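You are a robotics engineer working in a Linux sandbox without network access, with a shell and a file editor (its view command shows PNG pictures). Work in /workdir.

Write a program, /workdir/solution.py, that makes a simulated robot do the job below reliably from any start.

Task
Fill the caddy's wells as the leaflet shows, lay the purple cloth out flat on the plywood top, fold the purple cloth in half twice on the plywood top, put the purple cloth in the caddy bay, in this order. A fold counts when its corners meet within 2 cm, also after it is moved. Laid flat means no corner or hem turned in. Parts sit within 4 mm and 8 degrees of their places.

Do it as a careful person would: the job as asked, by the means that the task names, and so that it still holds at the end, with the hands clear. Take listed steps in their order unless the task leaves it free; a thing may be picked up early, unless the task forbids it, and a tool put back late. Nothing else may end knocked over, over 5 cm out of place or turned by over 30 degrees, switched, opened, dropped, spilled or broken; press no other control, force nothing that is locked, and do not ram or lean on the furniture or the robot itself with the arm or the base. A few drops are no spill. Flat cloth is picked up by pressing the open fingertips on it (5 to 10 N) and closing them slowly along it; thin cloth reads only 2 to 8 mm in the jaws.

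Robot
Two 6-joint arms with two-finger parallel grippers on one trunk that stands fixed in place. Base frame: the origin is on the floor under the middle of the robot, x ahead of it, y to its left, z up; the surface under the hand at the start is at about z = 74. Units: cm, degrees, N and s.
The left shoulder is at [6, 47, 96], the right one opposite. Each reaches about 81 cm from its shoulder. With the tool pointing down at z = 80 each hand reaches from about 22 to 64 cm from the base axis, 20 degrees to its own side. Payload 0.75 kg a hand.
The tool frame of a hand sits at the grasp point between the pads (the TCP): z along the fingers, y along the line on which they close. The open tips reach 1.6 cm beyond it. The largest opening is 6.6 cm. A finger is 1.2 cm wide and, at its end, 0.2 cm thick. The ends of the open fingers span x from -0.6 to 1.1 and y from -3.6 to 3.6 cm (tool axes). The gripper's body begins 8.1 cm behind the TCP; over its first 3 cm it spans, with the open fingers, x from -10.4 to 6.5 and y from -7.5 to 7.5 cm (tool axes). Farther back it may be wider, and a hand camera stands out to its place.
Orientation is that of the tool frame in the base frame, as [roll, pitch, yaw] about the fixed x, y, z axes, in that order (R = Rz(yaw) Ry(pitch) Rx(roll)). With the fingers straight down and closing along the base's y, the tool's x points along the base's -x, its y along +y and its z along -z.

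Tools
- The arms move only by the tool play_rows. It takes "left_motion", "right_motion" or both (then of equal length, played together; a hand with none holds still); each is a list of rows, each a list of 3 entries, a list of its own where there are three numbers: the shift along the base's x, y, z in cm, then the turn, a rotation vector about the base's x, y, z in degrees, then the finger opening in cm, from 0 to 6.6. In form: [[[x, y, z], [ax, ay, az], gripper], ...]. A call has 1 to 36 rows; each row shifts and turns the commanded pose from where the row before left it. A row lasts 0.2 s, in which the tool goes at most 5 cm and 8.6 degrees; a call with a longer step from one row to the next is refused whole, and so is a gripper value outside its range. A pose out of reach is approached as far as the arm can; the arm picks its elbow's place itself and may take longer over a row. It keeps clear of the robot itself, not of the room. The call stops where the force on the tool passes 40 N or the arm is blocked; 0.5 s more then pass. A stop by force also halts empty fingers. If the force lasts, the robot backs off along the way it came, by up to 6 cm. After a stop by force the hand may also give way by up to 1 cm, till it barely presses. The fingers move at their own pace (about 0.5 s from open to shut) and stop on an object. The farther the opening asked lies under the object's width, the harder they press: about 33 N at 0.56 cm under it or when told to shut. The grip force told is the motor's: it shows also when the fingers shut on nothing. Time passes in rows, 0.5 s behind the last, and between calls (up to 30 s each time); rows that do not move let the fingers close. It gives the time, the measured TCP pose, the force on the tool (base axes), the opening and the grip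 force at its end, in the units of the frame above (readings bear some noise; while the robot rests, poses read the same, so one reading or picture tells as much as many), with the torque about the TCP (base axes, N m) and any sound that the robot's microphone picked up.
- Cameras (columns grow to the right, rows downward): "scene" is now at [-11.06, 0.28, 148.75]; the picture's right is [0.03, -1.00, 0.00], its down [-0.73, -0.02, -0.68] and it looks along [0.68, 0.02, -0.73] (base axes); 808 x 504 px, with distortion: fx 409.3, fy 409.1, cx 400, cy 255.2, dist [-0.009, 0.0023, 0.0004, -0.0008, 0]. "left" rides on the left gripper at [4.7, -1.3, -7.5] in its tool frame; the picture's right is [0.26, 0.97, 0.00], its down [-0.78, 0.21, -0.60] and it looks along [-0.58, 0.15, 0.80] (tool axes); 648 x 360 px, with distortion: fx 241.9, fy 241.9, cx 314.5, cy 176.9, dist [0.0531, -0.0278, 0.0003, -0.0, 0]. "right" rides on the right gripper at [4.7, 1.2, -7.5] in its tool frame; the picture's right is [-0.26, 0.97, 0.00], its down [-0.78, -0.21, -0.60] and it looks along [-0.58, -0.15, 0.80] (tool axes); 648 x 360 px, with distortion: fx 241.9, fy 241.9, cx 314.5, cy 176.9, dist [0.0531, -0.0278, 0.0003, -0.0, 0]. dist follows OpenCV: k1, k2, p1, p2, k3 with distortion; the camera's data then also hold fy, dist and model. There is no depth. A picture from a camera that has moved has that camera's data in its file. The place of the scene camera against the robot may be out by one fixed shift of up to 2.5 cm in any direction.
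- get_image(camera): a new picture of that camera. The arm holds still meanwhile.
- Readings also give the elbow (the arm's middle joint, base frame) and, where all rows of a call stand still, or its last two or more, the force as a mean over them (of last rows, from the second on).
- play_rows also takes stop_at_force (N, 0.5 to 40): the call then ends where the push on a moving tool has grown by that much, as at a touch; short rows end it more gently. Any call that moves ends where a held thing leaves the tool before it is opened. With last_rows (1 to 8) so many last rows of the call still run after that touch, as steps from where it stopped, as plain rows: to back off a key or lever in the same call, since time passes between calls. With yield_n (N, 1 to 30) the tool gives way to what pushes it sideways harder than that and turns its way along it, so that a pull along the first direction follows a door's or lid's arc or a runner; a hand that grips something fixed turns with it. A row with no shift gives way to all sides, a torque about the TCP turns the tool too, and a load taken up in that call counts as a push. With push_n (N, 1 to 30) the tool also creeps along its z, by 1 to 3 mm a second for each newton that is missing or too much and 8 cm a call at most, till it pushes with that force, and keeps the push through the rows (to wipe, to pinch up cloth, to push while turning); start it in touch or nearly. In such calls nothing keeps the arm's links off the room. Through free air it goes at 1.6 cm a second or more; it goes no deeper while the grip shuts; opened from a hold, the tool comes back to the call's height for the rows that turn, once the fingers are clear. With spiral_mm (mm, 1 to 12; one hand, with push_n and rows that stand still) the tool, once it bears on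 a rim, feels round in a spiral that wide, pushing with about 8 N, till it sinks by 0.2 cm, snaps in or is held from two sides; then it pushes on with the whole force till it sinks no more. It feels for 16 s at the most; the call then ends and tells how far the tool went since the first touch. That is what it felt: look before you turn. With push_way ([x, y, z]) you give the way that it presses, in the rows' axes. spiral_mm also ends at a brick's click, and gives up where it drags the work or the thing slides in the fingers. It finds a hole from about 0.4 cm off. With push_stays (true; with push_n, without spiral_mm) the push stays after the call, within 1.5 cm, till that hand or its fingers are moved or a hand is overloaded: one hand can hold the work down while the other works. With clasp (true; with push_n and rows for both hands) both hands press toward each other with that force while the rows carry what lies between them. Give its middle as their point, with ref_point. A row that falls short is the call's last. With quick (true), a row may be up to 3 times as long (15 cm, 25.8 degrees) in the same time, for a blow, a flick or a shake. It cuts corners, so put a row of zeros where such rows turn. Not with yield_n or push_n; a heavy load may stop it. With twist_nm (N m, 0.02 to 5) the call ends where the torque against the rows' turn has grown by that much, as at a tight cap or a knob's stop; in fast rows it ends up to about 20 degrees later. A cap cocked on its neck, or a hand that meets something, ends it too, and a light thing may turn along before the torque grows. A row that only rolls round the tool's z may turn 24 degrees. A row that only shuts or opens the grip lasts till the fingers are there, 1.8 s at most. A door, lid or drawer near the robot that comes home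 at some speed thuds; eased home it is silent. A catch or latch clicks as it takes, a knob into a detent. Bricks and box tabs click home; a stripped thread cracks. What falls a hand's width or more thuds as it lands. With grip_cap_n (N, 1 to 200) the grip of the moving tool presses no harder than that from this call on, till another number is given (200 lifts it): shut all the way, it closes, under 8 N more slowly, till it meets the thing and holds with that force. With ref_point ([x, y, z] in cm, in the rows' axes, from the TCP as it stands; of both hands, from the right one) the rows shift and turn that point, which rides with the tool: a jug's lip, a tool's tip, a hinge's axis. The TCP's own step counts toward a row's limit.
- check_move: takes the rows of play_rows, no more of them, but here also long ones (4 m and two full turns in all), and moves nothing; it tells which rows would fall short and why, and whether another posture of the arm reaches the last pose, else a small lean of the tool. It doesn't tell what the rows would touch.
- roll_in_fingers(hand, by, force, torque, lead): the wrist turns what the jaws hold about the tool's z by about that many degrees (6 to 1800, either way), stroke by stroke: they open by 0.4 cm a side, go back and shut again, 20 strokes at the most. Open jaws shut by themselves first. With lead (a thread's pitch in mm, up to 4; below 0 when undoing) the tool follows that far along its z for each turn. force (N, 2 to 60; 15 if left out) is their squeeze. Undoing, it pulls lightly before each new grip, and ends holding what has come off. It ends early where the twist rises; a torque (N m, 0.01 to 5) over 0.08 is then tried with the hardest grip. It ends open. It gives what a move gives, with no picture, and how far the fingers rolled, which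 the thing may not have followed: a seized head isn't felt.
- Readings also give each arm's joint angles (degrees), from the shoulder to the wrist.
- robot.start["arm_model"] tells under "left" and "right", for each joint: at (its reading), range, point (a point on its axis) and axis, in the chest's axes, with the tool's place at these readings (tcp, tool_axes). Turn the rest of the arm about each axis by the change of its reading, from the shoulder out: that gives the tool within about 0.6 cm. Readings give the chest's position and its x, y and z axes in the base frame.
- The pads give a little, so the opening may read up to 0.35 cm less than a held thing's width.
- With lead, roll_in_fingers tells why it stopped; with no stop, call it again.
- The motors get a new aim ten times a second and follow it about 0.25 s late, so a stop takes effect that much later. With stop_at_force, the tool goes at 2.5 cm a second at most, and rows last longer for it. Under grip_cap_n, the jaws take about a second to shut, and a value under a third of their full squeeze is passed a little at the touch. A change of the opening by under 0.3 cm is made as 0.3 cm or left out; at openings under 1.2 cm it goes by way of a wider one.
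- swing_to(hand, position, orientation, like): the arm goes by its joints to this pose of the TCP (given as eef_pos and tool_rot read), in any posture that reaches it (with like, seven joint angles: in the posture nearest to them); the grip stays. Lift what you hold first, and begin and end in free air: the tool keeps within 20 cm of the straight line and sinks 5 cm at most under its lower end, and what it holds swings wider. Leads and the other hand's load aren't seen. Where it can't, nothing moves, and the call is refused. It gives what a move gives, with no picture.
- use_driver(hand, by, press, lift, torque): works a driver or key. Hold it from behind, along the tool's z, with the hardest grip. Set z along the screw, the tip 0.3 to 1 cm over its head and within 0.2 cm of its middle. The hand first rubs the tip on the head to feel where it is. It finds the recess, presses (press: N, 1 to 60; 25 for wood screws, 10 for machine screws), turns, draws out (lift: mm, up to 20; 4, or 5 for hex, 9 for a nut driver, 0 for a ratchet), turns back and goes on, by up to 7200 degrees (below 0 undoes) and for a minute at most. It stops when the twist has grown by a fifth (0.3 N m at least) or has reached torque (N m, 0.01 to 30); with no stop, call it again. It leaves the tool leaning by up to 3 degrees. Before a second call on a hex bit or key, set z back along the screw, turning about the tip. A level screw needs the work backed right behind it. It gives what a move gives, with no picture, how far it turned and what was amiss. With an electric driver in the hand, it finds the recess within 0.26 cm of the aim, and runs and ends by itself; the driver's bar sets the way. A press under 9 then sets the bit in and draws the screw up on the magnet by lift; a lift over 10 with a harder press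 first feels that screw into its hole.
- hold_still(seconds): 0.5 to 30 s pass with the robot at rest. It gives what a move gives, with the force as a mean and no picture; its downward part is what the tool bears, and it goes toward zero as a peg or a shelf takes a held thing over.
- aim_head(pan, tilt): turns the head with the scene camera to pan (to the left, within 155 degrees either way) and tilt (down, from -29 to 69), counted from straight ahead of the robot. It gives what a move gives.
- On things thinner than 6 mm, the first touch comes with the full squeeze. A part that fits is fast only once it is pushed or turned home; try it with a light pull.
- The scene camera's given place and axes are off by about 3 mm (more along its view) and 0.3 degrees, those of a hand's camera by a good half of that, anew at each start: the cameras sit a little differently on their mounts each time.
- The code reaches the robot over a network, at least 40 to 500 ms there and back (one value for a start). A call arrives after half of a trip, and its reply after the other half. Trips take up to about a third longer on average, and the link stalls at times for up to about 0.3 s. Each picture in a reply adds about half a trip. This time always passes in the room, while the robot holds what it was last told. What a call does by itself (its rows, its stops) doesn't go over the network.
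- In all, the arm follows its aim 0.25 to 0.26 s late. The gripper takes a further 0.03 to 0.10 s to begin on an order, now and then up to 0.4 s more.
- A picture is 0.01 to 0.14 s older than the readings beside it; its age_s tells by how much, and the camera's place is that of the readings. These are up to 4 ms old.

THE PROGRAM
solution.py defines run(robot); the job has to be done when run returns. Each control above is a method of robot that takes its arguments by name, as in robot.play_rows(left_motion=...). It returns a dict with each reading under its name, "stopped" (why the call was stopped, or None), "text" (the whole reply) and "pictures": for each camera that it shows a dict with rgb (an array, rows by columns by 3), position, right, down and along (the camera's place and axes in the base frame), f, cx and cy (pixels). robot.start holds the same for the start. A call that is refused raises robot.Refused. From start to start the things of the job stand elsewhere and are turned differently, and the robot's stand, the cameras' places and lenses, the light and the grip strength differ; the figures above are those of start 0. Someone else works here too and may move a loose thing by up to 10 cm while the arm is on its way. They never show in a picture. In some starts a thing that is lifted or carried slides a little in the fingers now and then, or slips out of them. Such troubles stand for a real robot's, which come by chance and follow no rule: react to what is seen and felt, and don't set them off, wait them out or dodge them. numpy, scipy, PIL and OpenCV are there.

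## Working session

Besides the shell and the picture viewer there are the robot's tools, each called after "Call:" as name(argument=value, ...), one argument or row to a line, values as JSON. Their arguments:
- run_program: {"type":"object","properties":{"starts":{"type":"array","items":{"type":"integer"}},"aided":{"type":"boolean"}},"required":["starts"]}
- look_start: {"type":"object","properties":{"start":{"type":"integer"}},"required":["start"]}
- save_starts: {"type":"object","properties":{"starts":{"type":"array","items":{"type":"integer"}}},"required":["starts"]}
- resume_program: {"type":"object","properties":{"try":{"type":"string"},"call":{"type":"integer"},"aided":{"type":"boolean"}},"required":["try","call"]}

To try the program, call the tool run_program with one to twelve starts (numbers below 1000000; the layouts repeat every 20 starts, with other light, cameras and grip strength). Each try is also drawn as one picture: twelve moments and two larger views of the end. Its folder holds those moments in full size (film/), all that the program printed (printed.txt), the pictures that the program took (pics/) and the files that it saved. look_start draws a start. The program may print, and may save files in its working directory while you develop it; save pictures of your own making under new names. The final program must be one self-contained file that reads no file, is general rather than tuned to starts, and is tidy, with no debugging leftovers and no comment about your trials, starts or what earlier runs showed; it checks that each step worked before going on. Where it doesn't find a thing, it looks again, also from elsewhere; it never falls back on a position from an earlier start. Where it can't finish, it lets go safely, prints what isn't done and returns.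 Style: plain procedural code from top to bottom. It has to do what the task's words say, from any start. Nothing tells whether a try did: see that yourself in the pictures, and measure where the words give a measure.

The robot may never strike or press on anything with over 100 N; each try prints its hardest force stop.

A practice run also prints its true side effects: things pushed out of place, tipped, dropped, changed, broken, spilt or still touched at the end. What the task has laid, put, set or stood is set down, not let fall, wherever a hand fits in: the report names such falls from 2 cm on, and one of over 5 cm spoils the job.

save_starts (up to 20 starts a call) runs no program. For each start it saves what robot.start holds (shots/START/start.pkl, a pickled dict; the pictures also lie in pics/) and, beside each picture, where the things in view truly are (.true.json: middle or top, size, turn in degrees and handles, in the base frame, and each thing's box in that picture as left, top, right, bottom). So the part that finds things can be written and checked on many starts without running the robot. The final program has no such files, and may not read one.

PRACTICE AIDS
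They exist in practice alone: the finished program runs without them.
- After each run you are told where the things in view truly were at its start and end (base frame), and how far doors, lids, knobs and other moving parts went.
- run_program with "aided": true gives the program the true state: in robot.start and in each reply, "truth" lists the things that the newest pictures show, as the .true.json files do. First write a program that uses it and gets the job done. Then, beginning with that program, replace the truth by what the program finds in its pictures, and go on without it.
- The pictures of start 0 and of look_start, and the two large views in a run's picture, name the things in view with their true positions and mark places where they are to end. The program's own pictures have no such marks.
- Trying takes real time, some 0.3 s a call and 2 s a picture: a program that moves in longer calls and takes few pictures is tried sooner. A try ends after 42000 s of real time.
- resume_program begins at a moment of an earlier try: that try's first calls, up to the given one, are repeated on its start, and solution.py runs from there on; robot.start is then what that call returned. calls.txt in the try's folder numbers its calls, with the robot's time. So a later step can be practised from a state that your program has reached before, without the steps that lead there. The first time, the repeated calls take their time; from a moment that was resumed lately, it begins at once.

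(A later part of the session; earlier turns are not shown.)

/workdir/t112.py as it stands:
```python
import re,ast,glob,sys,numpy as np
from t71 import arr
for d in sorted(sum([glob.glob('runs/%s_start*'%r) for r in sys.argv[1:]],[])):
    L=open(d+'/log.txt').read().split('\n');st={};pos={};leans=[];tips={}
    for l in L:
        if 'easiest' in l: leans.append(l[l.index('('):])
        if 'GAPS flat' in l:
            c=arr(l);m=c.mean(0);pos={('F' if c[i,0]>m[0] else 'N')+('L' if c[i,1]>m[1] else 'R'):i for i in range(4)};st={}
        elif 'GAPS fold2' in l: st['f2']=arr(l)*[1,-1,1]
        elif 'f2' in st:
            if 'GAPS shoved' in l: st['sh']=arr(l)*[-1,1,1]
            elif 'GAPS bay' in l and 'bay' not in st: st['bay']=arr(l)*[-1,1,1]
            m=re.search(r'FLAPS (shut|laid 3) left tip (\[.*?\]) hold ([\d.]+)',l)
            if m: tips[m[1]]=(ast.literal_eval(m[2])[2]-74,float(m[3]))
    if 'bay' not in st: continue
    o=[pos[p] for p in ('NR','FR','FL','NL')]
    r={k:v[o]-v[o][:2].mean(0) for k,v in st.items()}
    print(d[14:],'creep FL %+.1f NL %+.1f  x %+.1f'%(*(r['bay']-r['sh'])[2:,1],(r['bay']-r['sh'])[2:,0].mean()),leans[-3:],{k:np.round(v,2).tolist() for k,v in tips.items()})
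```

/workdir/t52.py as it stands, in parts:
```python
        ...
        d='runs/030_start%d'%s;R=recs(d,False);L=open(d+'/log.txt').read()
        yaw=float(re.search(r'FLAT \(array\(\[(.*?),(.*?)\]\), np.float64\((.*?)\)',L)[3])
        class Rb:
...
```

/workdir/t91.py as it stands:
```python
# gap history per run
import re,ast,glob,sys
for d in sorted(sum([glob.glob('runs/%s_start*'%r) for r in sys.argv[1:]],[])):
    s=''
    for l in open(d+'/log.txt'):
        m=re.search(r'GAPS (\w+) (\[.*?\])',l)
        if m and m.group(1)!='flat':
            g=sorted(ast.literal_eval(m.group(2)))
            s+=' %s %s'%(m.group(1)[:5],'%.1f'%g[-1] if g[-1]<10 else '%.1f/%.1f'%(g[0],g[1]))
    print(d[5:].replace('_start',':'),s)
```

```bash
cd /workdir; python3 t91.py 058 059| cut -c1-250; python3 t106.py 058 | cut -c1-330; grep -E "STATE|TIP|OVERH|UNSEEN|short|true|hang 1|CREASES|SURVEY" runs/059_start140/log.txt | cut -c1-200
```

```text
058:165  surve 28.3/28.9 fold1 0.6/0.8 shove 0.6/1.1 fold2 2.0 turne 1.9 turne 1.7 shove 1.7 bay 1.3 end 1.3
058:168  surve 28.8/29.2 fold1 0.8/0.9 shove 0.8/0.9 fold2 1.8 turne 2.9 turne 2.8 shove 2.8 shove 2.8 bay 3.0 end 3.0
058:169  surve 28.0/28.6 surve 29.1/29.1 fold1 0.5/0.6 shove 0.4/1.2 fold2 1.9 turne 1.8 turne 1.9 shove 1.9 bay 1.7 end 1.7
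058:171  surve 28.9/29.1 surve 28.7/28.8 fold1 0.7/1.2 shove 0.6/1.2 fold2 2.3 turne 2.5 turne 2.4 shove 2.6 shove 2.7 bay 2.4 end 2.4
058:172  surve 28.8/28.8 surve 28.2/28.6 fold1 0.7/1.3 shove 1.0/1.3 fold2 1.0 turne 1.0 turne 1.1 shove 1.2 bay 1.7 end 1.7
058:174  surve 29.2/29.4 fold1 0.9/1.3 shove 0.8/1.3 fold2 1.5 turne 1.4 turne 1.4 shove 1.5 bay 1.8 end 1.8
058:175  surve 28.7/29.3 surve 28.9/29.4 end 28.5/29.3
058:177  surve 29.2/29.3 fold1 0.7/1.1 shove 0.6/1.3 fold2 1.7 turne 1.6 turne 1.6 shove 1.6 bay 1.4 end 1.4
058:178  surve 28.9/29.1 fold1 0.8/1.5 shove 0.7/1.5 shove 0.7/1.4 fold2 2.1 turne 2.0 turne 2.0 shove 2.0 bay 2.2 end 2.2
058:180  surve 28.4/28.6 surve 29.0/29.5 fold1 0.6/0.8 shove 0.7/0.7 fold2 1.3 turne 1.1 turne 1.0 shove 1.3 bay 1.3 end 1.3
058:181  surve 28.8/29.1 surve 28.3/29.1 surve 28.5/29.2 end 28.7/29.0
058:183  surve 29.2/29.2 fold1 0.7/0.7 shove 0.7/0.7 fold2 1.6 turne 1.5 turne 1.5 shove 1.5 shove 1.5 bay 0.8 end 0.8
059:140  surve 28.7/29.4 surve 28.9/29.0 surve 29.2/29.3 fold1 0.4/0.6 shove 0.4/0.4 fold2 0.9
165 d3/0.8 b3/0.4 d3/0.8 b2/0.3 d2/0.3 b3/0.3 a6/0.3 c3/0.3 a3/0.3 <C in0.1 off1.5 z1.6> <C in0.3 off1.3 z1.5> <A in0.1 off1.4 z1.1> <C in0.1 off1.9 z1.8> => D fR h1.0 l0.2 [93, 105, 108, 107]
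168 d3/0.4 b2/0.2 <A in0.1 off1.2 z1.3> => D fR h1.0 l-0.1 [94, 95, 107, 99]
169 d3/0.9 <C in0.7 off0.9 z0.4> <C in0.3 off0.8 z0.0> <C in0.7 off0.1 z-0.6> =>  [97, 90, 98, 97]
171 d2/0.6 b2/0.8 d3/0.2 c4/0.3 d3/0.7 b2/0.2 <B in2.0 off4.0 z0.0> => B fR h1.1 l1.2 [100, 98, 101, 116]
172 d2/0.2 - c3/0.2 HEM <D in0.8 off2.1 z1.0> <D in0.4 off1.6 z1.0> <D in0.4 off1.5 z0.9> <D in0.4 off1.7 z1.1> => D fR h0.8 l0.6 [87, 109, 101, 112]
174 d3/0.9 b3/0.6 d3/0.2 => A fR h1.8 l0.4 [92, 106, 92, 99]
177 d4/0.2 a3/0.2 =>  [97, 66, 96, 109]
178 d3/0.3 b2/0.3 d3/0.3 => B fL h0.8 l0.6 [104, 107, 100, 103]
180 d3/0.2 a2/0.3 d7/0.3 a5/0.2 c5/0.8 a2/0.2 <B in0.4 off0.8 z0.0> => B fL h0.8 l0.3 [98, 95, 105, 112]
183 d2/0.7 b3/0.2 HEM => D nR h1.3 l0.7 [104, 108, 97, 97]
[3 428 329] STATE before sides [27.6, 27.8, 29.5, 29.4] diag [41.8, 39.0] z [0.0, 0.0, 0.0, 0.0]
[5 432 332] corner [43.71, 61.81] -73.94 short 1.43 view 165.0 True
[5 432 332]    true B off 2.23 high 0.0 [0.45, -2.19]
[24 464 382] UNSEEN
[31 476 402] corner [38.64, 64.52] -65.33 short 0.52 view -180.0 True
[31 476 402]    true B off 0.77 high -0.1 [-0.58, -0.5]
[31 476 402] OVERHANG 0.94 -65.33 0.52
[37 487 419] UNSEEN
[45 503 436] STATE after sides [29.1, 29.3, 29.5, 29.7] diag [41.9, 41.2] z [0.0, 0.0, 0.0, 0.0]
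[49 508 441] corner [41.7, 58.59] -77.32 short 0.17 view 45.0 True
[49 508 441]    true B off 0.56 high 0.0 [0.36, 0.43]
[51 512 443] corner [66.91, 43.47] -168.01 short 0.19 view 90.0 True
[51 512 443]    true A off 0.26 high 0.0 [-0.25, -0.05]
[53 518 447] corner [25.38, 35.05] 10.06 short 0.5 view 60.0 True
[53 518 447]    true C off 0.43 high 0.0 [0.28, -0.33]
[55 521 449] corner [50.51, 18.37] 102.01 short 0.21 view -60.0 True
[55 521 449]    true D off 0.30 high 0.0 [-0.15, 0.25]
[63 542 475] corner [26.94, 31.01] -52.49 short 0.29 view -60.0 True
[63 542 475]    true B off 1.14 high 0.0 [0.52, 1.02]
[71 558 493] corner [54.4, 35.15] -130.7 short 0.57 view 60.0 True
[71 558 493]    true A off 0.49 high 0.0 [-0.24, -0.43]
[73 561 495] corner [25.47, 31.26] -40.98 short 0.15 view -75.0 True
[73 561 495]    true B off 1.18 high 0.0 [0.19, 1.16]
[75 569 500] corner [25.67, 3.94] 45.47 short 0.44 view 30.0 True
[75 569 500]    true C off 0.45 high 0.0 [0.39, -0.22]
[83 585 519] corner [55.49, 46.42] -134.26 short 0.31 view 75.0 True
[83 585 519]    true A off 0.26 high 0.0 [-0.23, -0.1]
[85 588 521] corner [26.13, 44.24] -41.04 short 0.15 view -60.0 True
[85 588 521]    true B off 1.19 high 0.0 [0.12, 1.18]
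[87 594 525] corner [55.67, 16.41] 135.88 short 0.14 view -90.0 True
[87 594 525]    true D off 0.38 high 0.0 [-0.21, 0.32]
[89 597 527] corner [26.09, 16.27] 44.24 short 0.38 view 30.0 True
[89 597 527]    true C off 0.30 high 0.0 [0.27, -0.15]
[97 618 546] corner [24.01, 30.02] -44.31 short 0.23 view -75.0 True
[97 618 546]    true B off 1.15 high 0.0 [0.34, 1.1]
[101 632 554] SURVEY [94.95, 105.64, 91.72, 111.71] [29.25, 29.7]
[101 632 554] CREASES [0.0, 26.86, 0.0, 7.71] [26.86, 31.49, 7.71, 23.83]
[135 708 642] corner [48.83, 52.32] -95.69 short 0.57 view 45.0 True
[135 708 642]    true D off 2.00 high 0.1 [-1.87, 0.71]
[137 711 643] corner [25.69, 33.66] -3.45 short 0.3 view -90.0 True
[137 711 643]    true A off 0.46 high 0.0 [0.07, 0.46]
[139 715 646] corner [68.06, 31.48] 176.23 short 0.62 view 90.0 True
[139 715 646]    true C off 0.74 high 0.0 [-0.7, 0.24]
[141 720 649] corner [46.12, 12.48] 88.35 short 0.16 view -90.0 True
[141 720 649]    true B off 0.90 high 0.0 [-0.87, -0.25]
[149 737 665] corner [49.4, 38.74] -124.58 short 0.33 view 60.0 True
[149 737 665]    true D off 0.70 high 0.1 [-0.64, 0.28]
[151 743 668] corner [25.64, 4.8] 54.33 short 0.39 view 90.0 True
[151 743 668]    true B off 0.42 high 0.0 [0.42, -0.08]
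[159 763 685] corner [53.99, 33.62] -133.59 short 0.34 view 60.0 True
[159 763 685]    true D off 0.80 high 0.1 [-0.54, 0.6]
[161 767 687] corner [26.7, 4.18] 47.31 short 0.03 view -90.0 True
[161 767 687]    true B off 0.25 high 0.0 [-0.25, -0.06]
[165 778 694] SURVEY [96.02, 95.06, 100.18, 94.73] [29.26, 29.48]
[165 778 694] CREASES [7.71, 0.0, 26.86, 0.0] [31.49, 7.71, 23.83, 26.86]
[187 830 746] corner [25.11, 29.58] -44.39 short 0.25 view -75.0 True
[187 830 746]    true D off 0.51 high 0.1 [0.24, 0.45]
[189 832 748] corner [55.36, 29.91] -138.43 short 0.62 view 60.0 True
[189 832 748]    true C off 0.71 high 0.0 [-0.71, 0.01]
[191 836 751] corner [24.79, 0.5] 46.47 short 0.65 view -90.0 True
[191 836 751]    true A off 0.96 high 0.0 [-0.74, 0.62]
[199 853 772] corner [25.02, 46.2] -43.47 short 0.18 view -60.0 True
[199 853 772]    true D off 0.42 high 0.1 [0.04, 0.42]
[201 856 774] corner [54.96, 46.6] -137.16 short 0.41 view 60.0 True
[201 856 774]    true C off 0.50 high 0.0 [-0.5, 0.02]
[203 862 778] corner [24.8, 17.11] 44.94 short 0.29 view 45.0 True
[203 862 778]    true A off 0.46 high 0.0 [-0.34, 0.31]
[205 865 780] corner [54.02, 17.23] 135.01 short 0.15 view -75.0 True
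[205 865 780]    true B off 0.42 high 0.0 [-0.37, -0.2]
[213 885 799] corner [23.66, 31.06] -44.81 short 0.28 view -75.0 True
[213 885 799]    true D off 0.47 high 0.1 [0.3, 0.36]
[217 898 807] SURVEY [93.04, 102.23, 92.54, 107.14] [29.63, 29.61]
[217 898 807] CREASES [0.0, 7.71, 0.0, 26.86] [7.71, 23.83, 26.86, 31.49]
[229 929 854] FLAPS hang 1 left tip [51.4, 31.1, 89.3] hold 0.22 C[-1.3, 1.6, 1.8] D[-1.8, 1.4, 1.9] top 90.6
[229 929 854] FLAPS hang 1 right tip [50.8, 4.3, 88.5] hold 0.22 A[0.1, -0.8, 1.1] B[0.2, -0.6, 1.6] top 90.6
```

```bash
cd /workdir && python3 t110.py 058; python3 t111.py 058 | cut -c1-130; python3 t112.py 058 | sed 's/np.float64//g' | cut -c1-200
```

```text
165 over 2.0 depth 1.2 1.2 right -28.2 -27.7 | laid: lower -0.7 -0.3 upper -1.9 -1.6 | f2 y 1.2 1.1 z 0.0 0.6 x -0.2 -1.4 hold 0.3 0.29 drift [-0.04, -0.01] z 1.7
168 over 2.3 depth 0.2 0.6 right -28.3 -27.7 | laid: lower -2.4 -2.3 upper -1.8 0.2 | f2 y -0.6 -1.2 z 0.0 0.9 x 0.8 0.4 hold 0.23 0.22 drift [-0.03, -0.02] z 1.7
169 over 1.8 depth 1.7 2.0 right -27.7 -27.7 | laid: lower -0.8 -0.8 upper -1.8 -1.5 | f2 y 0.9 0.9 z 0.3 1.7 x 0.6 -0.1 hold 0.25 0.25 drift [-0.05, -0.0] z 1.6
171 over 2.2 depth 1.8 1.5 right -27.8 -27.0 | laid: lower -1.0 -0.4 upper -1.3 -1.0 | f2 y 0.8 0.4 z 2.1 2.3 x 0.5 0.0 hold 0.23 0.21 drift [0.04, -0.01] z 1.7
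172 over 2.1 depth 1.4 1.2 right -28.3 -27.7 | laid: lower -1.7 -1.2 upper -2.0 -1.6 | f2 y 0.5 -0.0 z 0.7 0.9 x 0.1 -0.4 hold 0.23 0.23 drift [0.0, -0.01] z 1.5
174 over 1.9 depth 1.1 1.7 right -27.9 -28.4 | laid: lower -1.6 -2.1 upper -1.6 -1.7 | f2 y -0.2 -0.1 z 0.3 0.5 x 0.9 0.6 hold 0.22 0.22 drift [0.01, -0.0] z 1.6
177 over 2.1 depth 1.7 2.4 right -27.4 -27.9 | laid: lower -1.0 -1.6 upper -1.8 -1.3 | f2 y 0.7 0.7 z 0.3 1.4 x 0.5 -0.2 hold 0.23 0.23 drift [0.07, -0.02] z 1.4
178 over 2.0 depth 1.2 2.1 right -27.4 -27.8 | laid: lower -0.9 -1.2 upper -0.2 -1.7 | f2 y -1.0 0.4 z 0.3 0.3 x -1.6 -0.4 hold 0.26 0.24 drift [0.02, 0.02] z 1.6
180 over 1.8 depth 1.1 1.8 right -27.9 -28.4 | laid: lower -1.2 -1.6 upper -1.1 -1.7 | f2 y 0.1 0.2 z 0.8 1.0 x -0.3 -0.4 hold 0.25 0.25 drift [0.02, -0.01] z 1.6
183 over 2.1 depth 2.1 2.3 right -27.3 -27.5 | laid: lower -0.9 -1.2 upper -1.7 -1.4 | f2 y 1.4 0.9 z 0.3 0.5 x 0.0 -0.2 hold 0.25 0.25 drift [0.0, 0.01] z 1.5
[  2.05   1.35   1.68 -27.82 -27.78  -1.22  -1.27  -1.52  -1.33   0.36
   0.32   0.51   1.01   0.12  -0.22]
[0.16 0.5  0.53 0.35 0.39 0.5  0.62 0.51 0.55 0.74 0.66 0.58 0.59 0.7
 0.5 ]
058_start165 ['grip [-1.8, 5.65] [-1.81, 5.67] 0 0']
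   f2        NR -0.1,+0.2,0.1 FR +0.1,-0.2,0.5 FL -0.2,+1.2,0.0 NL -1.4,+1.1,0.6  lower at 41.6 -42.9
   sh        NR -0.1,+0.2,-0.1 FR +0.1,-0.2,0.3 FL -0.2,+1.0,-0.3 NL -1.1,+0.9,0.5  lower at -27.8 71.7
   shut      NR -0.1,+0.2,-0.1 FR +0.1,-0.2,0.4 FL -0.5,+1.0,0.1 NL -1.2,+0.7,1.4  lower at 5.4 1.1
   hung 3    NR -0.5,+0.6,18.6 FR +0.5,-0.6,18.1 FL +0.8,-2.0,20.0 NL -0.0,-2.7,20.2  lower at 4.8 2.9
   landed 3  NR -0.1,+0.2,11.2 FR +0.2,-0.2,10.6 FL +0.7,-1.7,12.8 NL -0.1,-2.4,13.0  lower at 4.8 2.8
   laid 3    NR -0.2,+0.2,0.8 FR +0.2,-0.2,1.2 FL +0.0,+0.0,2.6 NL -0.5,-0.9,3.6  lower at 4.8 2.8
   bay       NR -0.2,+0.2,0.4 FR +0.2,-0.2,0.7 FL -0.2,+0.6,0.4 NL -0.9,+0.1,1.2  lower at -23.1 3.0
058_start168 ['grip [-1.8, 5.52] [-1.81, 5.51] 0 0']
   f2        NR -0.4,+0.0,0.0 FR +0.3,-0.0,0.0 FL +0.8,-0.6,0.0 NL +0.4,-1.2,0.9  lower at 42.5 -42.2
   sh        NR -0.3,+0.0,-0.7 FR +0.4,-0.1,-0.4 FL +1.0,-0.7,-0.1 NL +0.9,-2.0,0.8  lower at -29.9 73.2
   shut      NR -0.4,+0.1,0.2 FR +0.4,-0.0,0.2 FL +0.9,-0.6,0.1 NL +1.0,-2.0,0.9  lower at 4.5 2.0
   hung 3    NR -0.3,-0.1,18.9 FR +0.4,+0.1,18.9 FL +0.7,+0.0,18.3 NL +1.0,-1.3,17.8  lower at 4.8 2.2
   landed 3  NR -0.3,-0.1,12.1 FR +0.3,+0.0,12.1 FL +0.8,-0.1,11.6 NL +0.9,-1.5,10.8  lower at 4.9 1.9
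   laid 3    NR -0.3,+0.0,2.1 FR +0.3,+0.0,2.1 FL +0.9,-0.7,1.6 NL +1.4,-2.1,2.1  lower at 4.2 3.0
   bay       NR -0.4,+0.0,0.4 FR +0.3,+0.0,0.5 FL +0.9,-1.1,0.5 NL +1.1,-2.4,1.5  lower at -34.0 4.0
058_start169 ['grip [-1.8, 5.63] [-1.74, 5.26] 0 0']
   f2        NR -0.1,+0.0,0.0 FR +0.2,+0.0,0.2 FL +0.6,+0.9,0.3 NL -0.1,+0.9,1.7  lower at 42.5 -42.8
   sh        NR -0.1,+0.0,-0.1 FR +0.1,+0.0,0.1 FL +0.6,+0.8,0.1 NL +0.1,+0.6,1.7  lower at -29.8 71.9
   shut      NR -0.2,+0.0,0.1 FR +0.1,+0.0,0.3 FL +0.4,+0.9,0.6 NL +0.3,+0.6,1.6  lower at 5.1 1.5
   hung 3    NR -0.2,+0.0,17.5 FR +0.1,-0.1,17.4 FL +0.5,+0.5,18.3 NL +1.0,-1.5,19.5  lower at 4.2 3.0
   landed 3  NR -0.2,+0.1,10.8 FR +0.2,-0.1,10.9 FL +0.8,-0.0,12.0 NL +0.8,-2.4,12.6  lower at 4.4 2.6
   laid 3    NR -0.2,+0.1,1.2 FR +0.2,-0.0,1.5 FL +0.5,+0.7,2.0 NL +0.5,-0.0,2.9  lower at 4.8 2.0
   bay       NR -0.0,+0.0,0.4 FR +0.0,+0.0,0.6 FL +0.6,+0.5,0.7 NL +0.0,+0.2,2.1  lower at -34.2 2.4
058_start171 ['grip [-1.8, 5.28] [-1.85, 4.77] 0 0']
   f2        NR +0.2,+0.4,0.0 FR -0.2,-0.4,0.2 FL +0.5,+0.8,2.1 NL +0.0,+0.4,2.3  lower at 41.6 -43.4
   sh        NR +0.2,+0.3,-1.0 FR -0.2,-0.3,-0.4 FL +0.8,+1.0,1.3 NL +0.3,+0.6,1.7  lower at -29.2 73.0
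   shut      NR +0.2,+0.3,-0.6 FR -0.2,-0.3,-0.1 FL +0.9,+0.5,2.0 NL +0.5,+0.0,2.3  lower at 4.3 2.2
   hung 3    NR +0.0,+0.5,17.0 FR +0.0,-0.5,17.3 FL +1.7,-0.4,18.6 NL +1.6,-1.8,19.3  lower at 3.9 3.6
   landed 3  NR +0.1,+0.4,10.5 FR -0.1,-0.4,10.3 FL +1.8,-0.8,11.9 NL +1.5,-1.6,11.9  lower at 3.7 3.7
   laid 3    NR +0.2,+0.4,0.9 FR -0.2,-0.4,1.0 FL +1.5,-0.0,2.6 NL +1.1,-0.6,2.8  lower at 4.1 3.2
   bay       NR +0.1,+0.2,0.4 FR -0.1,-0.2,0.6 FL +0.8,-0.1,2.4 NL +0.4,-0.7,2.6  lower at -32.4 3.6
058_start172 ['grip [-1.8, 5.47] [-1.88, 5.15] 0 0']
   f2        NR -0.1,+0.2,0.0 FR +0.1,-0.1,0.7 FL +0.1,+0.5,0.7 NL -0.4,-0.0,0.9  lower at 42.6 -33.5
   sh        NR -0.1,+0.1,-0.6 FR +0.1,-0.1,0.3 FL -0.1,+0.5,0.2 NL -0.2,-0.4,0.5  lower at -29.2 63.2
   shut      NR +0.0,+0.2,-0.1 FR +0.0,-0.2,0.9 FL +0.0,+0.5,1.2 NL -0.2,-0.5,1.3  lower at 5.4 1.7
   hung 3    NR -0.7,+0.5,14.8 FR +0.7,-0.5,14.8 FL +2.7,-0.7,17.5 NL +2.9,-2.2,18.2  lower at 2.0 3.8
   landed 3  NR -0.4,+0.4,8.8 FR +0.4,-0.4,9.2 FL +0.9,-0.9,10.9 NL +1.0,-2.2,11.0  lower at 3.9 3.6
   laid 3    NR -0.2,+0.3,1.6 FR +0.2,-0.4,2.4 FL -0.1,+0.1,3.0 NL +0.1,-1.3,3.2  lower at 4.7 3.0
   bay       NR -0.1,+0.2,0.4 FR +0.1,-0.1,1.1 FL -0.0,+0.2,1.2 NL +0.1,-1.2,1.4  lower at -33.4 -6.1
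058_start174 ['grip [-1.8, 5.52] [-1.87, 5.32] 0 0']
   f2        NR +0.6,-0.2,0.0 FR -0.5,+0.2,0.2 FL +0.9,-0.2,0.3 NL +0.6,-0.1,0.5  lower at 42.5 -42.8
   sh        NR +0.4,-0.3,-0.8 FR -0.4,+0.4,-0.4 FL +0.9,-0.1,0.1 NL +0.7,-0.2,0.3  lower at -30.1 73.8
   shut      NR +0.5,-0.2,-0.2 FR -0.5,+0.2,0.6 FL +0.8,-0.2,0.5 NL +1.0,-0.6,1.5  lower at 4.5 2.2
   hung 3    NR -1.4,+0.6,16.2 FR +1.4,-0.6,18.5 FL +2.4,-0.8,17.7 NL +3.4,-2.6,19.2  lower at 2.4 3.9
   landed 3  NR -0.4,+0.8,10.3 FR +0.4,-0.8,12.3 FL +1.5,-0.8,11.4 NL +2.2,-2.8,12.4  lower at 3.6 3.6
   laid 3    NR +0.2,-0.1,1.1 FR -0.2,+0.1,2.7 FL +1.0,-0.4,2.1 NL +1.7,-1.3,3.6  lower at 4.0 3.1
   bay       NR +0.5,-0.3,0.4 FR -0.5,+0.4,0.6 FL +0.7,-0.6,0.8 NL +0.7,-0.9,1.0  lower at -33.8 4.3
058_start177 ['grip [-1.8, 5.67] [-1.93, 5.28] 0 0']
   f2        NR -0.2,-0.3,0.0 FR +0.1,+0.3,0.1 FL +0.5,+0.7,0.3 NL -0.2,+0.7,1.4  lower at 45.0 -38.6
   sh        NR -0.1,-0.3,-0.3 FR +0.2,+0.3,-0.3 FL +0.7,+0.6,0.0 NL +0.2,+0.6,1.0  lower at -31.9 67.9
   shut      NR -0.2,-0.3,-0.3 FR +0.1,+0.3,-0.3 FL +0.6,+0.5,0.7 NL +0.2,+0.2,2.0  lower at 5.1 1.7
   hung 3    NR -0.1,-0.3,16.7 FR +0.1,+0.3,16.8 FL +0.7,+0.4,17.7 NL +0.4,-0.2,18.8  lower at 5.0 2.2
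   landed 3  NR -0.1,-0.2,9.8 FR +0.1,+0.2,10.1 FL +0.9,+0.0,10.7 NL +0.8,-1.0,11.9  lower at 4.4 3.1
   laid 3    NR -0.2,-0.2,1.1 FR +0.2,+0.2,1.5 FL +0.8,+0.1,2.2 NL +0.6,-1.3,3.8  lower at 4.6 2.6
   bay       NR -0.1,-0.2,0.4 FR +0.1,+0.2,0.5 FL +0.6,+0.3,0.7 NL +0.1,+0.2,1.7  lower at -36.4 -1.6
058_start178 ['grip [-1.8, 5.55] [-1.87, 5.4] 0 0']
   f2        NR +0.3,-0.1,0.2 FR -0.3,+0.1,0.2 FL -1.6,-1.0,0.3 NL -0.4,+0.4,0.3  lower at 40.7 -38.1
   sh        NR +0.2,-0.1,0.0 FR -0.2,+0.2,0.0 FL -1.7,-0.8,0.2 NL -0.2,+0.4,0.1  lower at -28.4 67.8
   shut      NR +0.2,-0.1,0.1 FR -0.2,+0.1,0.2 FL -1.5,-0.9,0.4 NL -0.4,+0.5,0.4  lower at 4.8 1.8
   hung 3    NR -0.7,+0.5,16.2 FR +0.7,-0.5,17.8 FL -0.2,-1.9,17.6 NL +1.5,-1.9,19.6  lower at 3.4 3.2
   landed 3  NR -0.6,+0.5,9.7 FR +0.5,-0.6,11.3 FL +0.0,-2.1,10.7 NL +2.0,-3.0,12.8  lower at 3.0 3.7
   laid 3    NR +0.4,-0.1,1.1 FR -0.4,+0.1,1.8 FL -1.0,-1.4,2.1 NL +0.6,-0.6,3.6  lower at 4.1 2.8
   bay       NR +0.3,-0.2,0.6 FR -0.3,+0.2,0.7 FL -1.5,-1.4,0.7 NL +0.1,-0.6,0.8  lower at -28.2 -1.3
058_start180 ['grip [-1.8, 5.48] [-1.86, 5.59] 0 0']
   f2        NR +0.3,-0.2,0.0 FR -0.3,+0.2,0.1 FL -0.3,+0.1,0.8 NL -0.4,+0.2,1.0  lower at 41.4 -36.5
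   sh        NR +0.2,-0.2,-0.4 FR -0.2,+0.1,-0.4 FL -0.1,-0.1,0.7 NL +0.1,-0.2,0.8  lower at -28.6 67.2
   shut      NR +0.2,-0.1,-0.1 FR -0.2,+0.1,0.1 FL -0.1,-0.4,1.3 NL +0.2,-0.4,1.4  lower at 4.7 1.8
   hung 3    NR +0.1,+0.4,16.3 FR -0.1,-0.4,17.3 FL +2.4,-2.6,19.2 NL +2.6,-2.7,19.1  lower at 2.6 3.8
   landed 3  NR +0.1,+0.4,10.6 FR -0.1,-0.4,11.7 FL +1.1,-2.5,12.6 NL +1.4,-2.6,12.4  lower at 3.8 3.3
   laid 3    NR +0.2,-0.0,1.3 FR -0.3,+0.1,2.2 FL +0.8,-1.0,3.7 NL +0.9,-1.1,3.6  lower at 4.2 2.8
   bay       NR +0.1,-0.1,0.4 FR -0.1,+0.2,0.5 FL -0.2,-0.4,1.4 NL +0.1,-0.8,1.3  lower at -27.2 -2.0
058_start183 ['grip [-1.8, 5.75] [-1.88, 5.43] 0 -10']
   f2        NR -0.4,-0.1,0.0 FR +0.3,+0.1,0.1 FL +0.0,+1.4,0.3 NL -0.2,+0.9,0.5  lower at 42.5 -44.1
   sh        NR -0.3,-0.2,-0.1 FR +0.3,+0.1,0.0 FL +0.1,+1.2,0.1 NL -0.1,+0.8,0.3  lower at -28.2 72.2
   shut      NR -0.2,-0.2,-0.1 FR +0.2,+0.1,0.0 FL +0.0,+0.8,1.6 NL -0.2,+0.5,1.6  lower at 5.2 1.5
   hung 3    NR -0.1,-0.0,16.7 FR +0.1,+0.0,16.6 FL +2.9,-3.4,19.9 NL +2.6,-3.5,19.8  lower at 2.9 4.2
   landed 3  NR -0.2,-0.1,10.6 FR +0.2,+0.1,10.6 FL +1.1,-1.6,12.5 NL +1.2,-3.1,13.0  lower at 4.3 3.5
   laid 3    NR -0.3,-0.1,1.2 FR +0.3,+0.1,1.4 FL +0.4,-0.1,3.0 NL +0.1,-0.8,3.5  lower at 5.1 2.4
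   bay       NR -0.3,-0.1,0.4 FR +0.3,+0.0,0.5 FL +0.1,+0.6,0.6 NL +0.1,+0.0,0.9  lower at -21.3 3.2
165 creep FL -0.5 NL -0.9  x +0.1 ['(5.0, 65, 20)', '(1.4999954200962125, 0, 0)', '(4.5, 60, 0)'] {'shut': [0.9, 0.4], 'laid 3': [2.1, 0.38]}
168 creep FL -0.4 NL -0.4  x +0.1 ['(3.5, 70, 20)', '(3.2999962893677606, 0, 0)', '(4.5, 60, 0)'] {'shut': [0.5, 0.42], 'laid 3': [3.0, 0.4]}
169 creep FL -0.3 NL -0.4  x -0.0 ['(5.0, 65, 20)', '(2.9999885640354504, 0, 0)', '(3.0, 65, 0)'] {'shut': [0.6, 0.41], 'laid 3': [2.0, 0.4]}
171 creep FL -1.1 NL -1.3  x +0.0 ['(5.0, 65, 20)', '(2.9999761609465714, 0, 0)', '(4.5, 60, 0)'] {'shut': [0.7, 0.38], 'laid 3': [1.9, 0.36]}
172 creep FL -0.3 NL -0.9  x +0.2 ['(0.0, 75, 0)', '(6.599855755948906, 0, 0)', '(0.0, 75, 0)'] {'shut': [0.7, 0.4], 'laid 3': [2.8, 0.38]}
174 creep FL -0.5 NL -0.7  x -0.1 ['(5.0, 65, 20)', '(2.9999985172716337, 0, 0)', '(4.5, 60, 0)'] {'shut': [0.7, 0.36], 'laid 3': [3.0, 0.36]}
177 creep FL -0.3 NL -0.4  x -0.1 ['(3.5, 70, 20)', '(5.999982696395307, 0, 0)', '(3.0, 65, 0)'] {'shut': [0.9, 0.39], 'laid 3': [1.9, 0.39]}
178 creep FL -0.6 NL -1.0  x +0.2 ['(2.0, 75, 20)', '(3.5999999553448867, 0, 0)', '(1.5, 70, 0)'] {'shut': [0.6, 0.38], 'laid 3': [3.1, 0.38]}
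180 creep FL -0.4 NL -0.7  x -0.0 ['(2.0, 75, 20)', '(3.5999981730462647, 0, 0)', '(1.5, 70, 0)'] {'shut': [0.6, 0.39], 'laid 3': [3.2, 0.39]}
183 creep FL -0.6 NL -0.8  x +0.1 ['(5.0, 65, 20)', '(3.358881578175835, 0, -10)', '(5.0, 55, -10)'] {'shut': [1.0, 0.4], 'laid 3': [2.2, 0.4]}
```

```bash
cd /workdir && for s in 175 181; do echo == $s; grep -E "\] (SEE|FAULT|SURVEY|CREASES|place|OVERH|UNSEEN|TIP|STOPPED|tuck|lay )|numbered" runs/058_start$s/log.txt | sed -E 's/\[\[.*\]\]//; s/np.float64//g; s/ sides.*//' | awk '/SEE/{printf "%s s%s ", $2, $5; next} /tuck/{printf "t%s ", $5; next} /place/{printf "P(%s/%s+%s) ", $8,$9,$10; next} {print ""; print}' | cut -c1-200 | grep -v '^$' | head -120; done
```

```text
== 175
68 s0.2 
[43 82 123] lay [-1.0, 0.0] [47.5, 46.0] [43, 7, 41, 16, 8]
97 s0.43 104 s0.43 
[57 117 217] lay [1.0, 0.0] [47.5, 46.0] [42, 11, 48, 14, 4]
130 s0.45 147 s0.42 163 s0.63 179 s0.61 196 s0.65 213 s0.63 229 s0.65 
[102 237 457] lay [-1.0, 0.0] [47.5, 46.0] [49, 7, 41, 16, 8]
249 s0.34 265 s0.36 281 s0.38 296 s0.37 311 s0.4 
[135 324 659] lay [1.0, 0.0] [47.5, 46.0] [40, 11, 48, 14, 4]
338 s0.54 
[144 350 738] lay [-1.0, 0.0] [47.5, 46.0] [45, 7, 41, 16, 8]
363 s0.49 
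[153 376 787] lay [1.0, 0.0] [47.5, 46.0] [27, 11, 48, 14, 4]
390 s0.57 406 s0.69 421 s0.7 436 s0.71 448 s0.83 464 s0.85 478 s0.84 t-164.58 494 s0.84 t155.34 506 s0.86 t166.14 522 s0.83 t134.94 535 s0.87 t110.72 546 s0.86 t93.92 573 s0.87 t-88.03 589 s0.85 t-123
[270 649 1117] STOPPED ['left'] stopped in row 4 (left hand): the force on the tool passed its limit at 56 N (the readings [(array([33.5, 41. , 76.1]), array([-2.7,  0.9,  3.6]))]
656 s0.86 t91.87 684 s0.97 
[292 690 1174] FAULT 0 -316.0 [0, 1, 0, 0] [0.0, 0.0, 0.0, 0.0]
[292 690 1174]    numbered BADC
t-316.0 705 s0.97 t-282.0 716 s0.97 t-272.0 752 s 
[332 763 1278] OVERHANG 1.05 -90.51 0.78
[339 775 1298] OVERHANG 2.31 -90.21 1.73
[345 787 1305] TIP under corner [-0.27, -0.25, -1.3] fingers [0.0, -0.52, 1.22] opening 5.98
[347 789 1309] TIP wiped corner [-0.28, 0.65, -0.1] fingers [0.0, 0.28, 3.17] opening 5.98
[349 792 1313] TIP shut corner [-0.43, -0.25, -1.2] fingers [0.0, 0.82, 0.4] opening 0.0
[351 795 1318] TIP stood corner [-0.44, -0.25, -1.2] fingers [0.0, 0.78, 0.25] opening 0.0
[354 799 1323] TIP left corner [-0.91, -0.15, -1.4] fingers [0.0, 0.79, 8.23] opening 3.01
820 s0.98 
[366 823 1347] FAULT 0 88.0 [0, 1, 0, 0] [30.0, 0.0, 0.0, 0.0]
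[366 823 1347]    numbered BADC
t88.0 859 s 
[394 870 1425] OVERHANG -1.2 -93.38 0.6
[401 882 1446] OVERHANG 2.81 -95.32 2.34
[408 893 1462] OVERHANG 2.04 -98.5 1.63
[414 904 1468] TIP under corner [-0.96, 0.15, -1.1] fingers [0.0, -0.93, 1.03] opening 5.98
[416 907 1471] TIP wiped corner [-1.02, 0.15, -1.1] fingers [0.0, 0.0, 3.01] opening 5.98
[418 909 1473] TIP shut corner [-1.06, 0.15, -1.1] fingers [0.0, 0.94, 0.51] opening 0.0
[420 912 1476] TIP stood corner [-1.15, 0.15, -1.1] fingers [0.0, 0.84, 0.24] opening 0.0
[423 916 1481] TIP left corner [-0.98, 0.05, -1.1] fingers [0.0, 0.83, 8.04] opening 3.01
937 s0.98 
[439 948 1506] FAULT None 87.0 [1, 1, 1, 1] [30.0, 0.0, 0.0, 0.0]
[439 948 1506]    numbered BADC
P(238.67/5.31+9) 962 s0.93 
[447 965 1525] FAULT None 57.0 [1, 1, 1, 1] [30.0, 0.0, 0.0, 0.0]
[447 965 1525]    numbered BADC
P(16.19/5.31+11) 
[451 977 1532] SURVEY [110.53, 108.22, 95.8, 88.64] [29.98, 29.73]
[451 977 1532] CREASES [30.0, 4.22, 0.0, 0.0] [22.22, 34.22, 30.0, 2.53]
t-303.0 991 s0.98 t-336.0 1003 s0.9 t-372.0 1020 s0.94 t-400.0 1022 s0.94 
[477 1032 1590] FAULT None -40.0 [0, 1, 1, 1] [30.0, 4.22, 0.0, 0.0]
[477 1032 1590]    numbered BADC
t-78.32 1045 s0.94 t-45.24 1060 s0.89 t-12.42 1073 s0.98 t36.24 1088 s0.98 t-150.86 1101 s0.99 1103 s0.99 
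[515 1113 1677] FAULT None 52.0 [1, 1, 1, 0] [30.0, 4.22, 0.0, 0.0]
[515 1113 1677]    numbered BADC
P(227.23/5.31+11) 1126 s0.99 
[525 1133 1697] FAULT None 50.0 [1, 1, 1, 0] [30.0, 4.22, 0.0, 0.0]
[525 1133 1697]    numbered BADC
P(7.45/5.31+13) 
[529 1147 1705] SURVEY [109.89, 101.48, 99.19, 87.2] [30.07, 29.87]
[529 1147 1705] CREASES [30.0, 4.22, 0.0, 0.0] [22.22, 34.22, 30.0, 2.53]
t-310.0 1160 s0.83 t-351.0 1174 s0.95 t-378.0 1188 s0.96 t-395.0 1204 s0.96 t-405.0 1206 s0.96 
[561 1216 1780] FAULT None -45.0 [0, 1, 1, 1] [30.0, 4.22, 0.0, 0.0]
[561 1216 1780]    numbered BADC
t-78.25 1228 s0.95 t-14.64 1244 s0.92 t54.09 1258 s0.98 t35.72 1273 s0.98 t-152.49 1285 s0.85 t75.7 1313 s0.94 t5.66 1328 s0.97 t-145.73 1340 s0.85 t80.17 1369 s0.87 t177.65 1384 s0.92 t140.21 1397 s0
[681 1474 2120] FAULT None 50.0 [1, 1, 1, 0] [30.0, 4.22, 0.0, 0.0]
[681 1474 2120]    numbered BADC
t8.55 1488 s0.97 t-138.54 1501 s0.97 t-164.79 1516 s0.98 
== 181
65 s0.21 
[43 75 115] lay [1.0, 0.0] [52.0, 49.0] [41, 14, 45, 5, 4]
88 s0.29 
[52 97 203] lay [-1.0, 0.0] [52.0, 49.0] [49, 3, 30, 20, 13]
110 s0.43 
[61 124 273] lay [1.0, 0.0] [52.0, 49.0] [18, 14, 45, 5, 4]
138 s0.43 155 s0.43 170 s0.45 186 s0.44 202 s0.51 218 s0.64 232 s0.61 
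[106 241 504] lay [1.0, 0.0] [52.0, 49.0] [41, 14, 45, 5, 4]
254 s0.36 
[115 262 556] lay [-1.0, 0.0] [52.0, 49.0] [47, 3, 30, 20, 13]
280 s0.37 
[124 288 625] lay [1.0, 0.0] [52.0, 49.0] [2, 14, 45, 5, 4]
302 s0.4 318 s0.49 334 s0.56 351 s0.55 366 s0.61 383 s0.62 
[163 397 824] lay [-1.0, 0.0] [52.0, 49.0] [41, 3, 30, 20, 13]
412 s0.36 
[173 421 870] lay [1.0, 0.0] [52.0, 49.0] [8, 14, 45, 5, 4]
435 s0.44 
[182 443 907] lay [-1.0, 0.0] [52.0, 49.0] [48, 3, 30, 20, 13]
456 s0.55 473 s0.69 488 s0.95 
[205 498 977] FAULT None -9.0 [0, 1, 1, 1] [0.0, 0.0, 0.0, 0.0]
[205 498 977]    numbered DCBA
513 s0.97 
[213 516 996] FAULT 0 46.0 [0, 0, 0, 0] [0.0, 0.0, 0.0, 0.0]
[213 516 996]    numbered DCBA
t46.0 530 s0.97 t77.0 565 s 577 s 594 s0.95 610 s0.95 624 s0.95 t60.3 637 s0.94 t76.35 666 s0.98 
[289 669 1185] FAULT 0 80.0 [0, 0, 0, 0] [30.0, 0.0, 0.0, 0.0]
[289 669 1185]    numbered DCBA
t80.0 680 s0.97 t87.0 715 s 727 s 744 s0.98 
[337 754 1285] FAULT None 89.0 [1, 1, 1, 0] [30.0, 0.0, 0.0, 0.0]
[337 754 1285]    numbered DCBA
P(238.35/19.21+9) 768 s0.98 
[345 772 1307] FAULT None 67.0 [1, 1, 1, 0] [30.0, 0.0, 0.0, 0.0]
[345 772 1307]    numbered DCBA
P(231.78/19.21+11) 783 s0.95 t21.36 797 s0.98 t87.38 826 s0.98 
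[377 836 1390] FAULT None 82.0 [1, 1, 1, 0] [30.0, 0.0, 0.0, 0.0]
[377 836 1390]    numbered DCBA
P(241.75/19.21+13) 849 s0.99 
[385 852 1408] FAULT None 74.0 [1, 1, 1, 0] [30.0, 0.0, 0.0, 0.0]
[385 852 1408]    numbered DCBA
P(267.45/19.21+15) 865 s0.98 
[393 868 1425] FAULT None 59.0 [1, 1, 1, 0] [30.0, 0.0, 0.0, 0.0]
[393 868 1425]    numbered DCBA
P(228.98/19.21+17) 882 s0.98 
[401 886 1445] FAULT None 48.0 [1, 1, 1, 0] [30.0, 0.0, 0.0, 0.0]
[401 886 1445]    numbered DCBA
P(24.71/19.21+19) 
[405 898 1453] SURVEY [114.97, 87.72, 95.02, 111.47] [29.4, 30.06]
[405 898 1453] CREASES [30.0, 0.0, 0.0, 7.47] [18.0, 34.48, 37.47, 7.47]
t-312.0 910 s0.91 t-345.0 923 s0.8 t-387.0 939 s0.92 t-399.0 941 s0.92 t-59.85 955 s0.92 t-21.44 969 s0.93 t-27.08 984 s0.98 t51.19 999 s0.97 t86.67 1028 s0.98 
[469 1038 1618] FAULT None 84.0 [1, 1, 1, 0] [30.0, 0.0, 0.0, 7.47]
[469 1038 1618]    numbered DCBA
P(236.95/19.21+19) 1053 s0.98 
[477 1056 1638] FAULT None 53.0 [1, 1, 1, 0] [30.0, 0.0, 0.0, 7.47]
[477 1056 1638]    numbered DCBA
P(103.97/19.21+21) 1070 s0.97 
[485 1073 1653] FAULT None 47.0 [1, 1, 1, 0] [30.0, 0.0, 0.0, 7.47]
[485 1073 1653]    numbered DCBA
P(22.81/19.21+23) 
[489 1085 1659] SURVEY [121.37, 98.04, 96.8, 113.03] [29.1, 30.02]
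[489 1085 1659] CREASES [30.0, 0.0, 0.0, 9.03] [18.0, 35.42, 39.03, 9.03]
t-313.0 1099 s0.84 t-363.0 1114 s0.9 t-383.0 1128 s0.79 t-413.0 1130 s0.79 1142 s0.91 t175.8 1158 s0.97 t-75.96 1172 s0.92 t-45.52 1187 s0.94 t-2.89 1201 s0.93 t20.16 1216 s0.98 t70.94 1230 s0.98 t84.
[571 1269 1886] FAULT None 79.0 [1, 1, 1, 0] [30.0, 0.0, 0.0, 9.03]
[571 1269 1886]    numbered DCBA
P(235.29/19.21+23) 1283 s0.98 
[579 1286 1905] FAULT None 56.0 [1, 1, 1, 0] [30.0, 0.0, 0.0, 9.03]
[579 1286 1905]    numbered DCBA
P(134.54/19.21+25) 1298 s0.98 
[587 1302 1920] FAULT None 46.0 [1, 1, 1, 0] [30.0, 0.0, 0.0, 9.03]
[587 1302 1920]    numbered DCBA
P(59.68/19.21+25) 1315 s0.98 
[595 1319 1937] FAULT None 45.0 [1, 1, 1, 0] [30.0, 0.0, 0.0, 9.03]
[595 1319 1937]    numbered DCBA
P(21.34/19.21+25) 
[599 1331 1945] SURVEY [112.94, 105.9, 98.48, 116.12] [29.33, 29.91]
[599 1331 1945] CREASES [30.0, 1.9, 0.0, 12.12] [19.9, 39.17, 42.12, 13.26]
t-315.0 1345 s0.82 t-355.0 1361 s0.88 t-391.0 1374 s0.82 t-408.0 1376 s0.82 1389 s0.91 t177.31 1404 s0.99 t-80.11 1417 s0.97 t-65.14 1433 s0.91 t-12.56 1446 s0.95 t23.65 1459 s0.98 t51.63 1474 s0.98 t
[681 1514 2154] FAULT None 82.0 [1, 1, 1, 0] [30.0, 1.9, 0.0, 12.12]
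[681 1514 2154]    numbered DCBA
P(236.29/19.21+25) 
```

```bash
cd /workdir && cat exp_w1.py; for r in 051 052 053 054 055 056; do echo "== $r"; grep -E "STATE|ARCH|hang 1|GAPS|PRESS|EAR|TEST|LIFT" runs/${r}_start*/log.txt | cut -c1-210 | head -24; done
```

```text
def run(robot):
    job = begin(robot)
    middle, yaw = np.array([33.61232492, 16.70117204]), 11.0
    facing = yaw + 45
    sight = look_at_corner(job, middle + CORNER_REACH * direction(facing), facing + 180, range(-90, 91, 15))
    arch(job, sight[0], sight[1], 0.9, 6.0, 1.5)
    look_at_corner(job, sight[0], sight[1], range(-90, 91, 15))
    test_fold(job, middle, yaw)
== 051
[31 896 257] GAPS fold1 [0.2, 1.8, 28.3, 29.5, 29.7, 28.1] [[42.2, 3.3, 74.2], [42.2, 3.5, 74.1], [41.4, 33.0, 74.1], [40.5, 31.5, 74.2]] top 75.3
== 052
[3 870 72] FLAPS hang 1 left tip [51.2, 31.6, 89.2] hold 0.22 C[-2.1, 1.9, 1.5] D[-1.8, -0.1, 3.4] top 90.2
[3 870 72] FLAPS hang 1 right tip [50.8, 4.3, 87.2] hold 0.22 A[1.4, -0.4, 0.5] B[1.2, 0.4, 0.4] top 90.2
[6 882 105] GAPS fold1 [0.2, 2.1, 28.3, 29.5, 29.7, 28.1] [[42.5, 3.4, 74.2], [42.5, 3.6, 74.1], [41.7, 33.1, 74.2], [40.3, 31.6, 74.2]] top 75.2
== 053
[8 842 16] PRESSED tip [1.15, 0.33] 74.46 D [0.13, -0.13] 74.0 top 74.8
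[13 852 27] PRESSED tip [2.21, 0.13] 74.46 D [0.1, -0.26] 74.1 top 75.0
[18 861 38] PRESSED tip [0.46, 0.29] 74.47 D [0.1, -0.26] 74.0 top 75.0
[25 877 50] GAPS survey [28.8, 29.3, 29.4, 29.4, 41.4, 41.1] [[50.8, 5.0, 74.1], [22.6, -0.6, 74.1], [16.4, 28.1, 74.1], [45.1, 33.8, 74.1]] top 75.0
[38 911 118] FLAPS hang 1 left tip [51.3, 31.4, 88.9] hold 0.22 C[-2.8, 1.4, 1.2] D[-2.3, -0.4, 3.0] top 90.0
[38 911 118] FLAPS hang 1 right tip [50.8, 4.4, 88.1] hold 0.22 A[3.2, -0.4, 2.0] B[2.4, 0.4, 1.7] top 90.0
[42 925 152] GAPS fold1 [0.2, 1.8, 28.3, 29.8, 29.7, 28.4] [[41.8, 3.3, 74.2], [41.6, 3.2, 74.1], [41.5, 33.0, 74.1], [40.3, 31.6, 74.2]] top 75.3
== 054
== 055
[3 871 25] FLAPS hang 1 left tip [51.2, 31.6, 88.8] hold 0.22 C[-2.2, 2.0, 1.3] D[-1.8, 0.5, 3.1] top 89.8
[3 871 25] FLAPS hang 1 right tip [50.6, 4.5, 87.0] hold 0.22 A[0.6, -0.4, 0.3] B[0.5, 0.2, 0.2] top 89.8
[7 879 50] GAPS fold1 [0.3, 1.9, 28.5, 29.5, 29.8, 28.2] [[42.4, 3.4, 74.2], [42.5, 3.7, 74.1], [41.3, 33.2, 74.1], [40.0, 31.8, 74.2]] top 75.4
== 056
[3 832 4] ARCH 0.14 [0.0, 0.0, -1.0]
[9 841 21] ARCHED opening 1.46 outer from corner [1.41, 0.7] top 76.1
```

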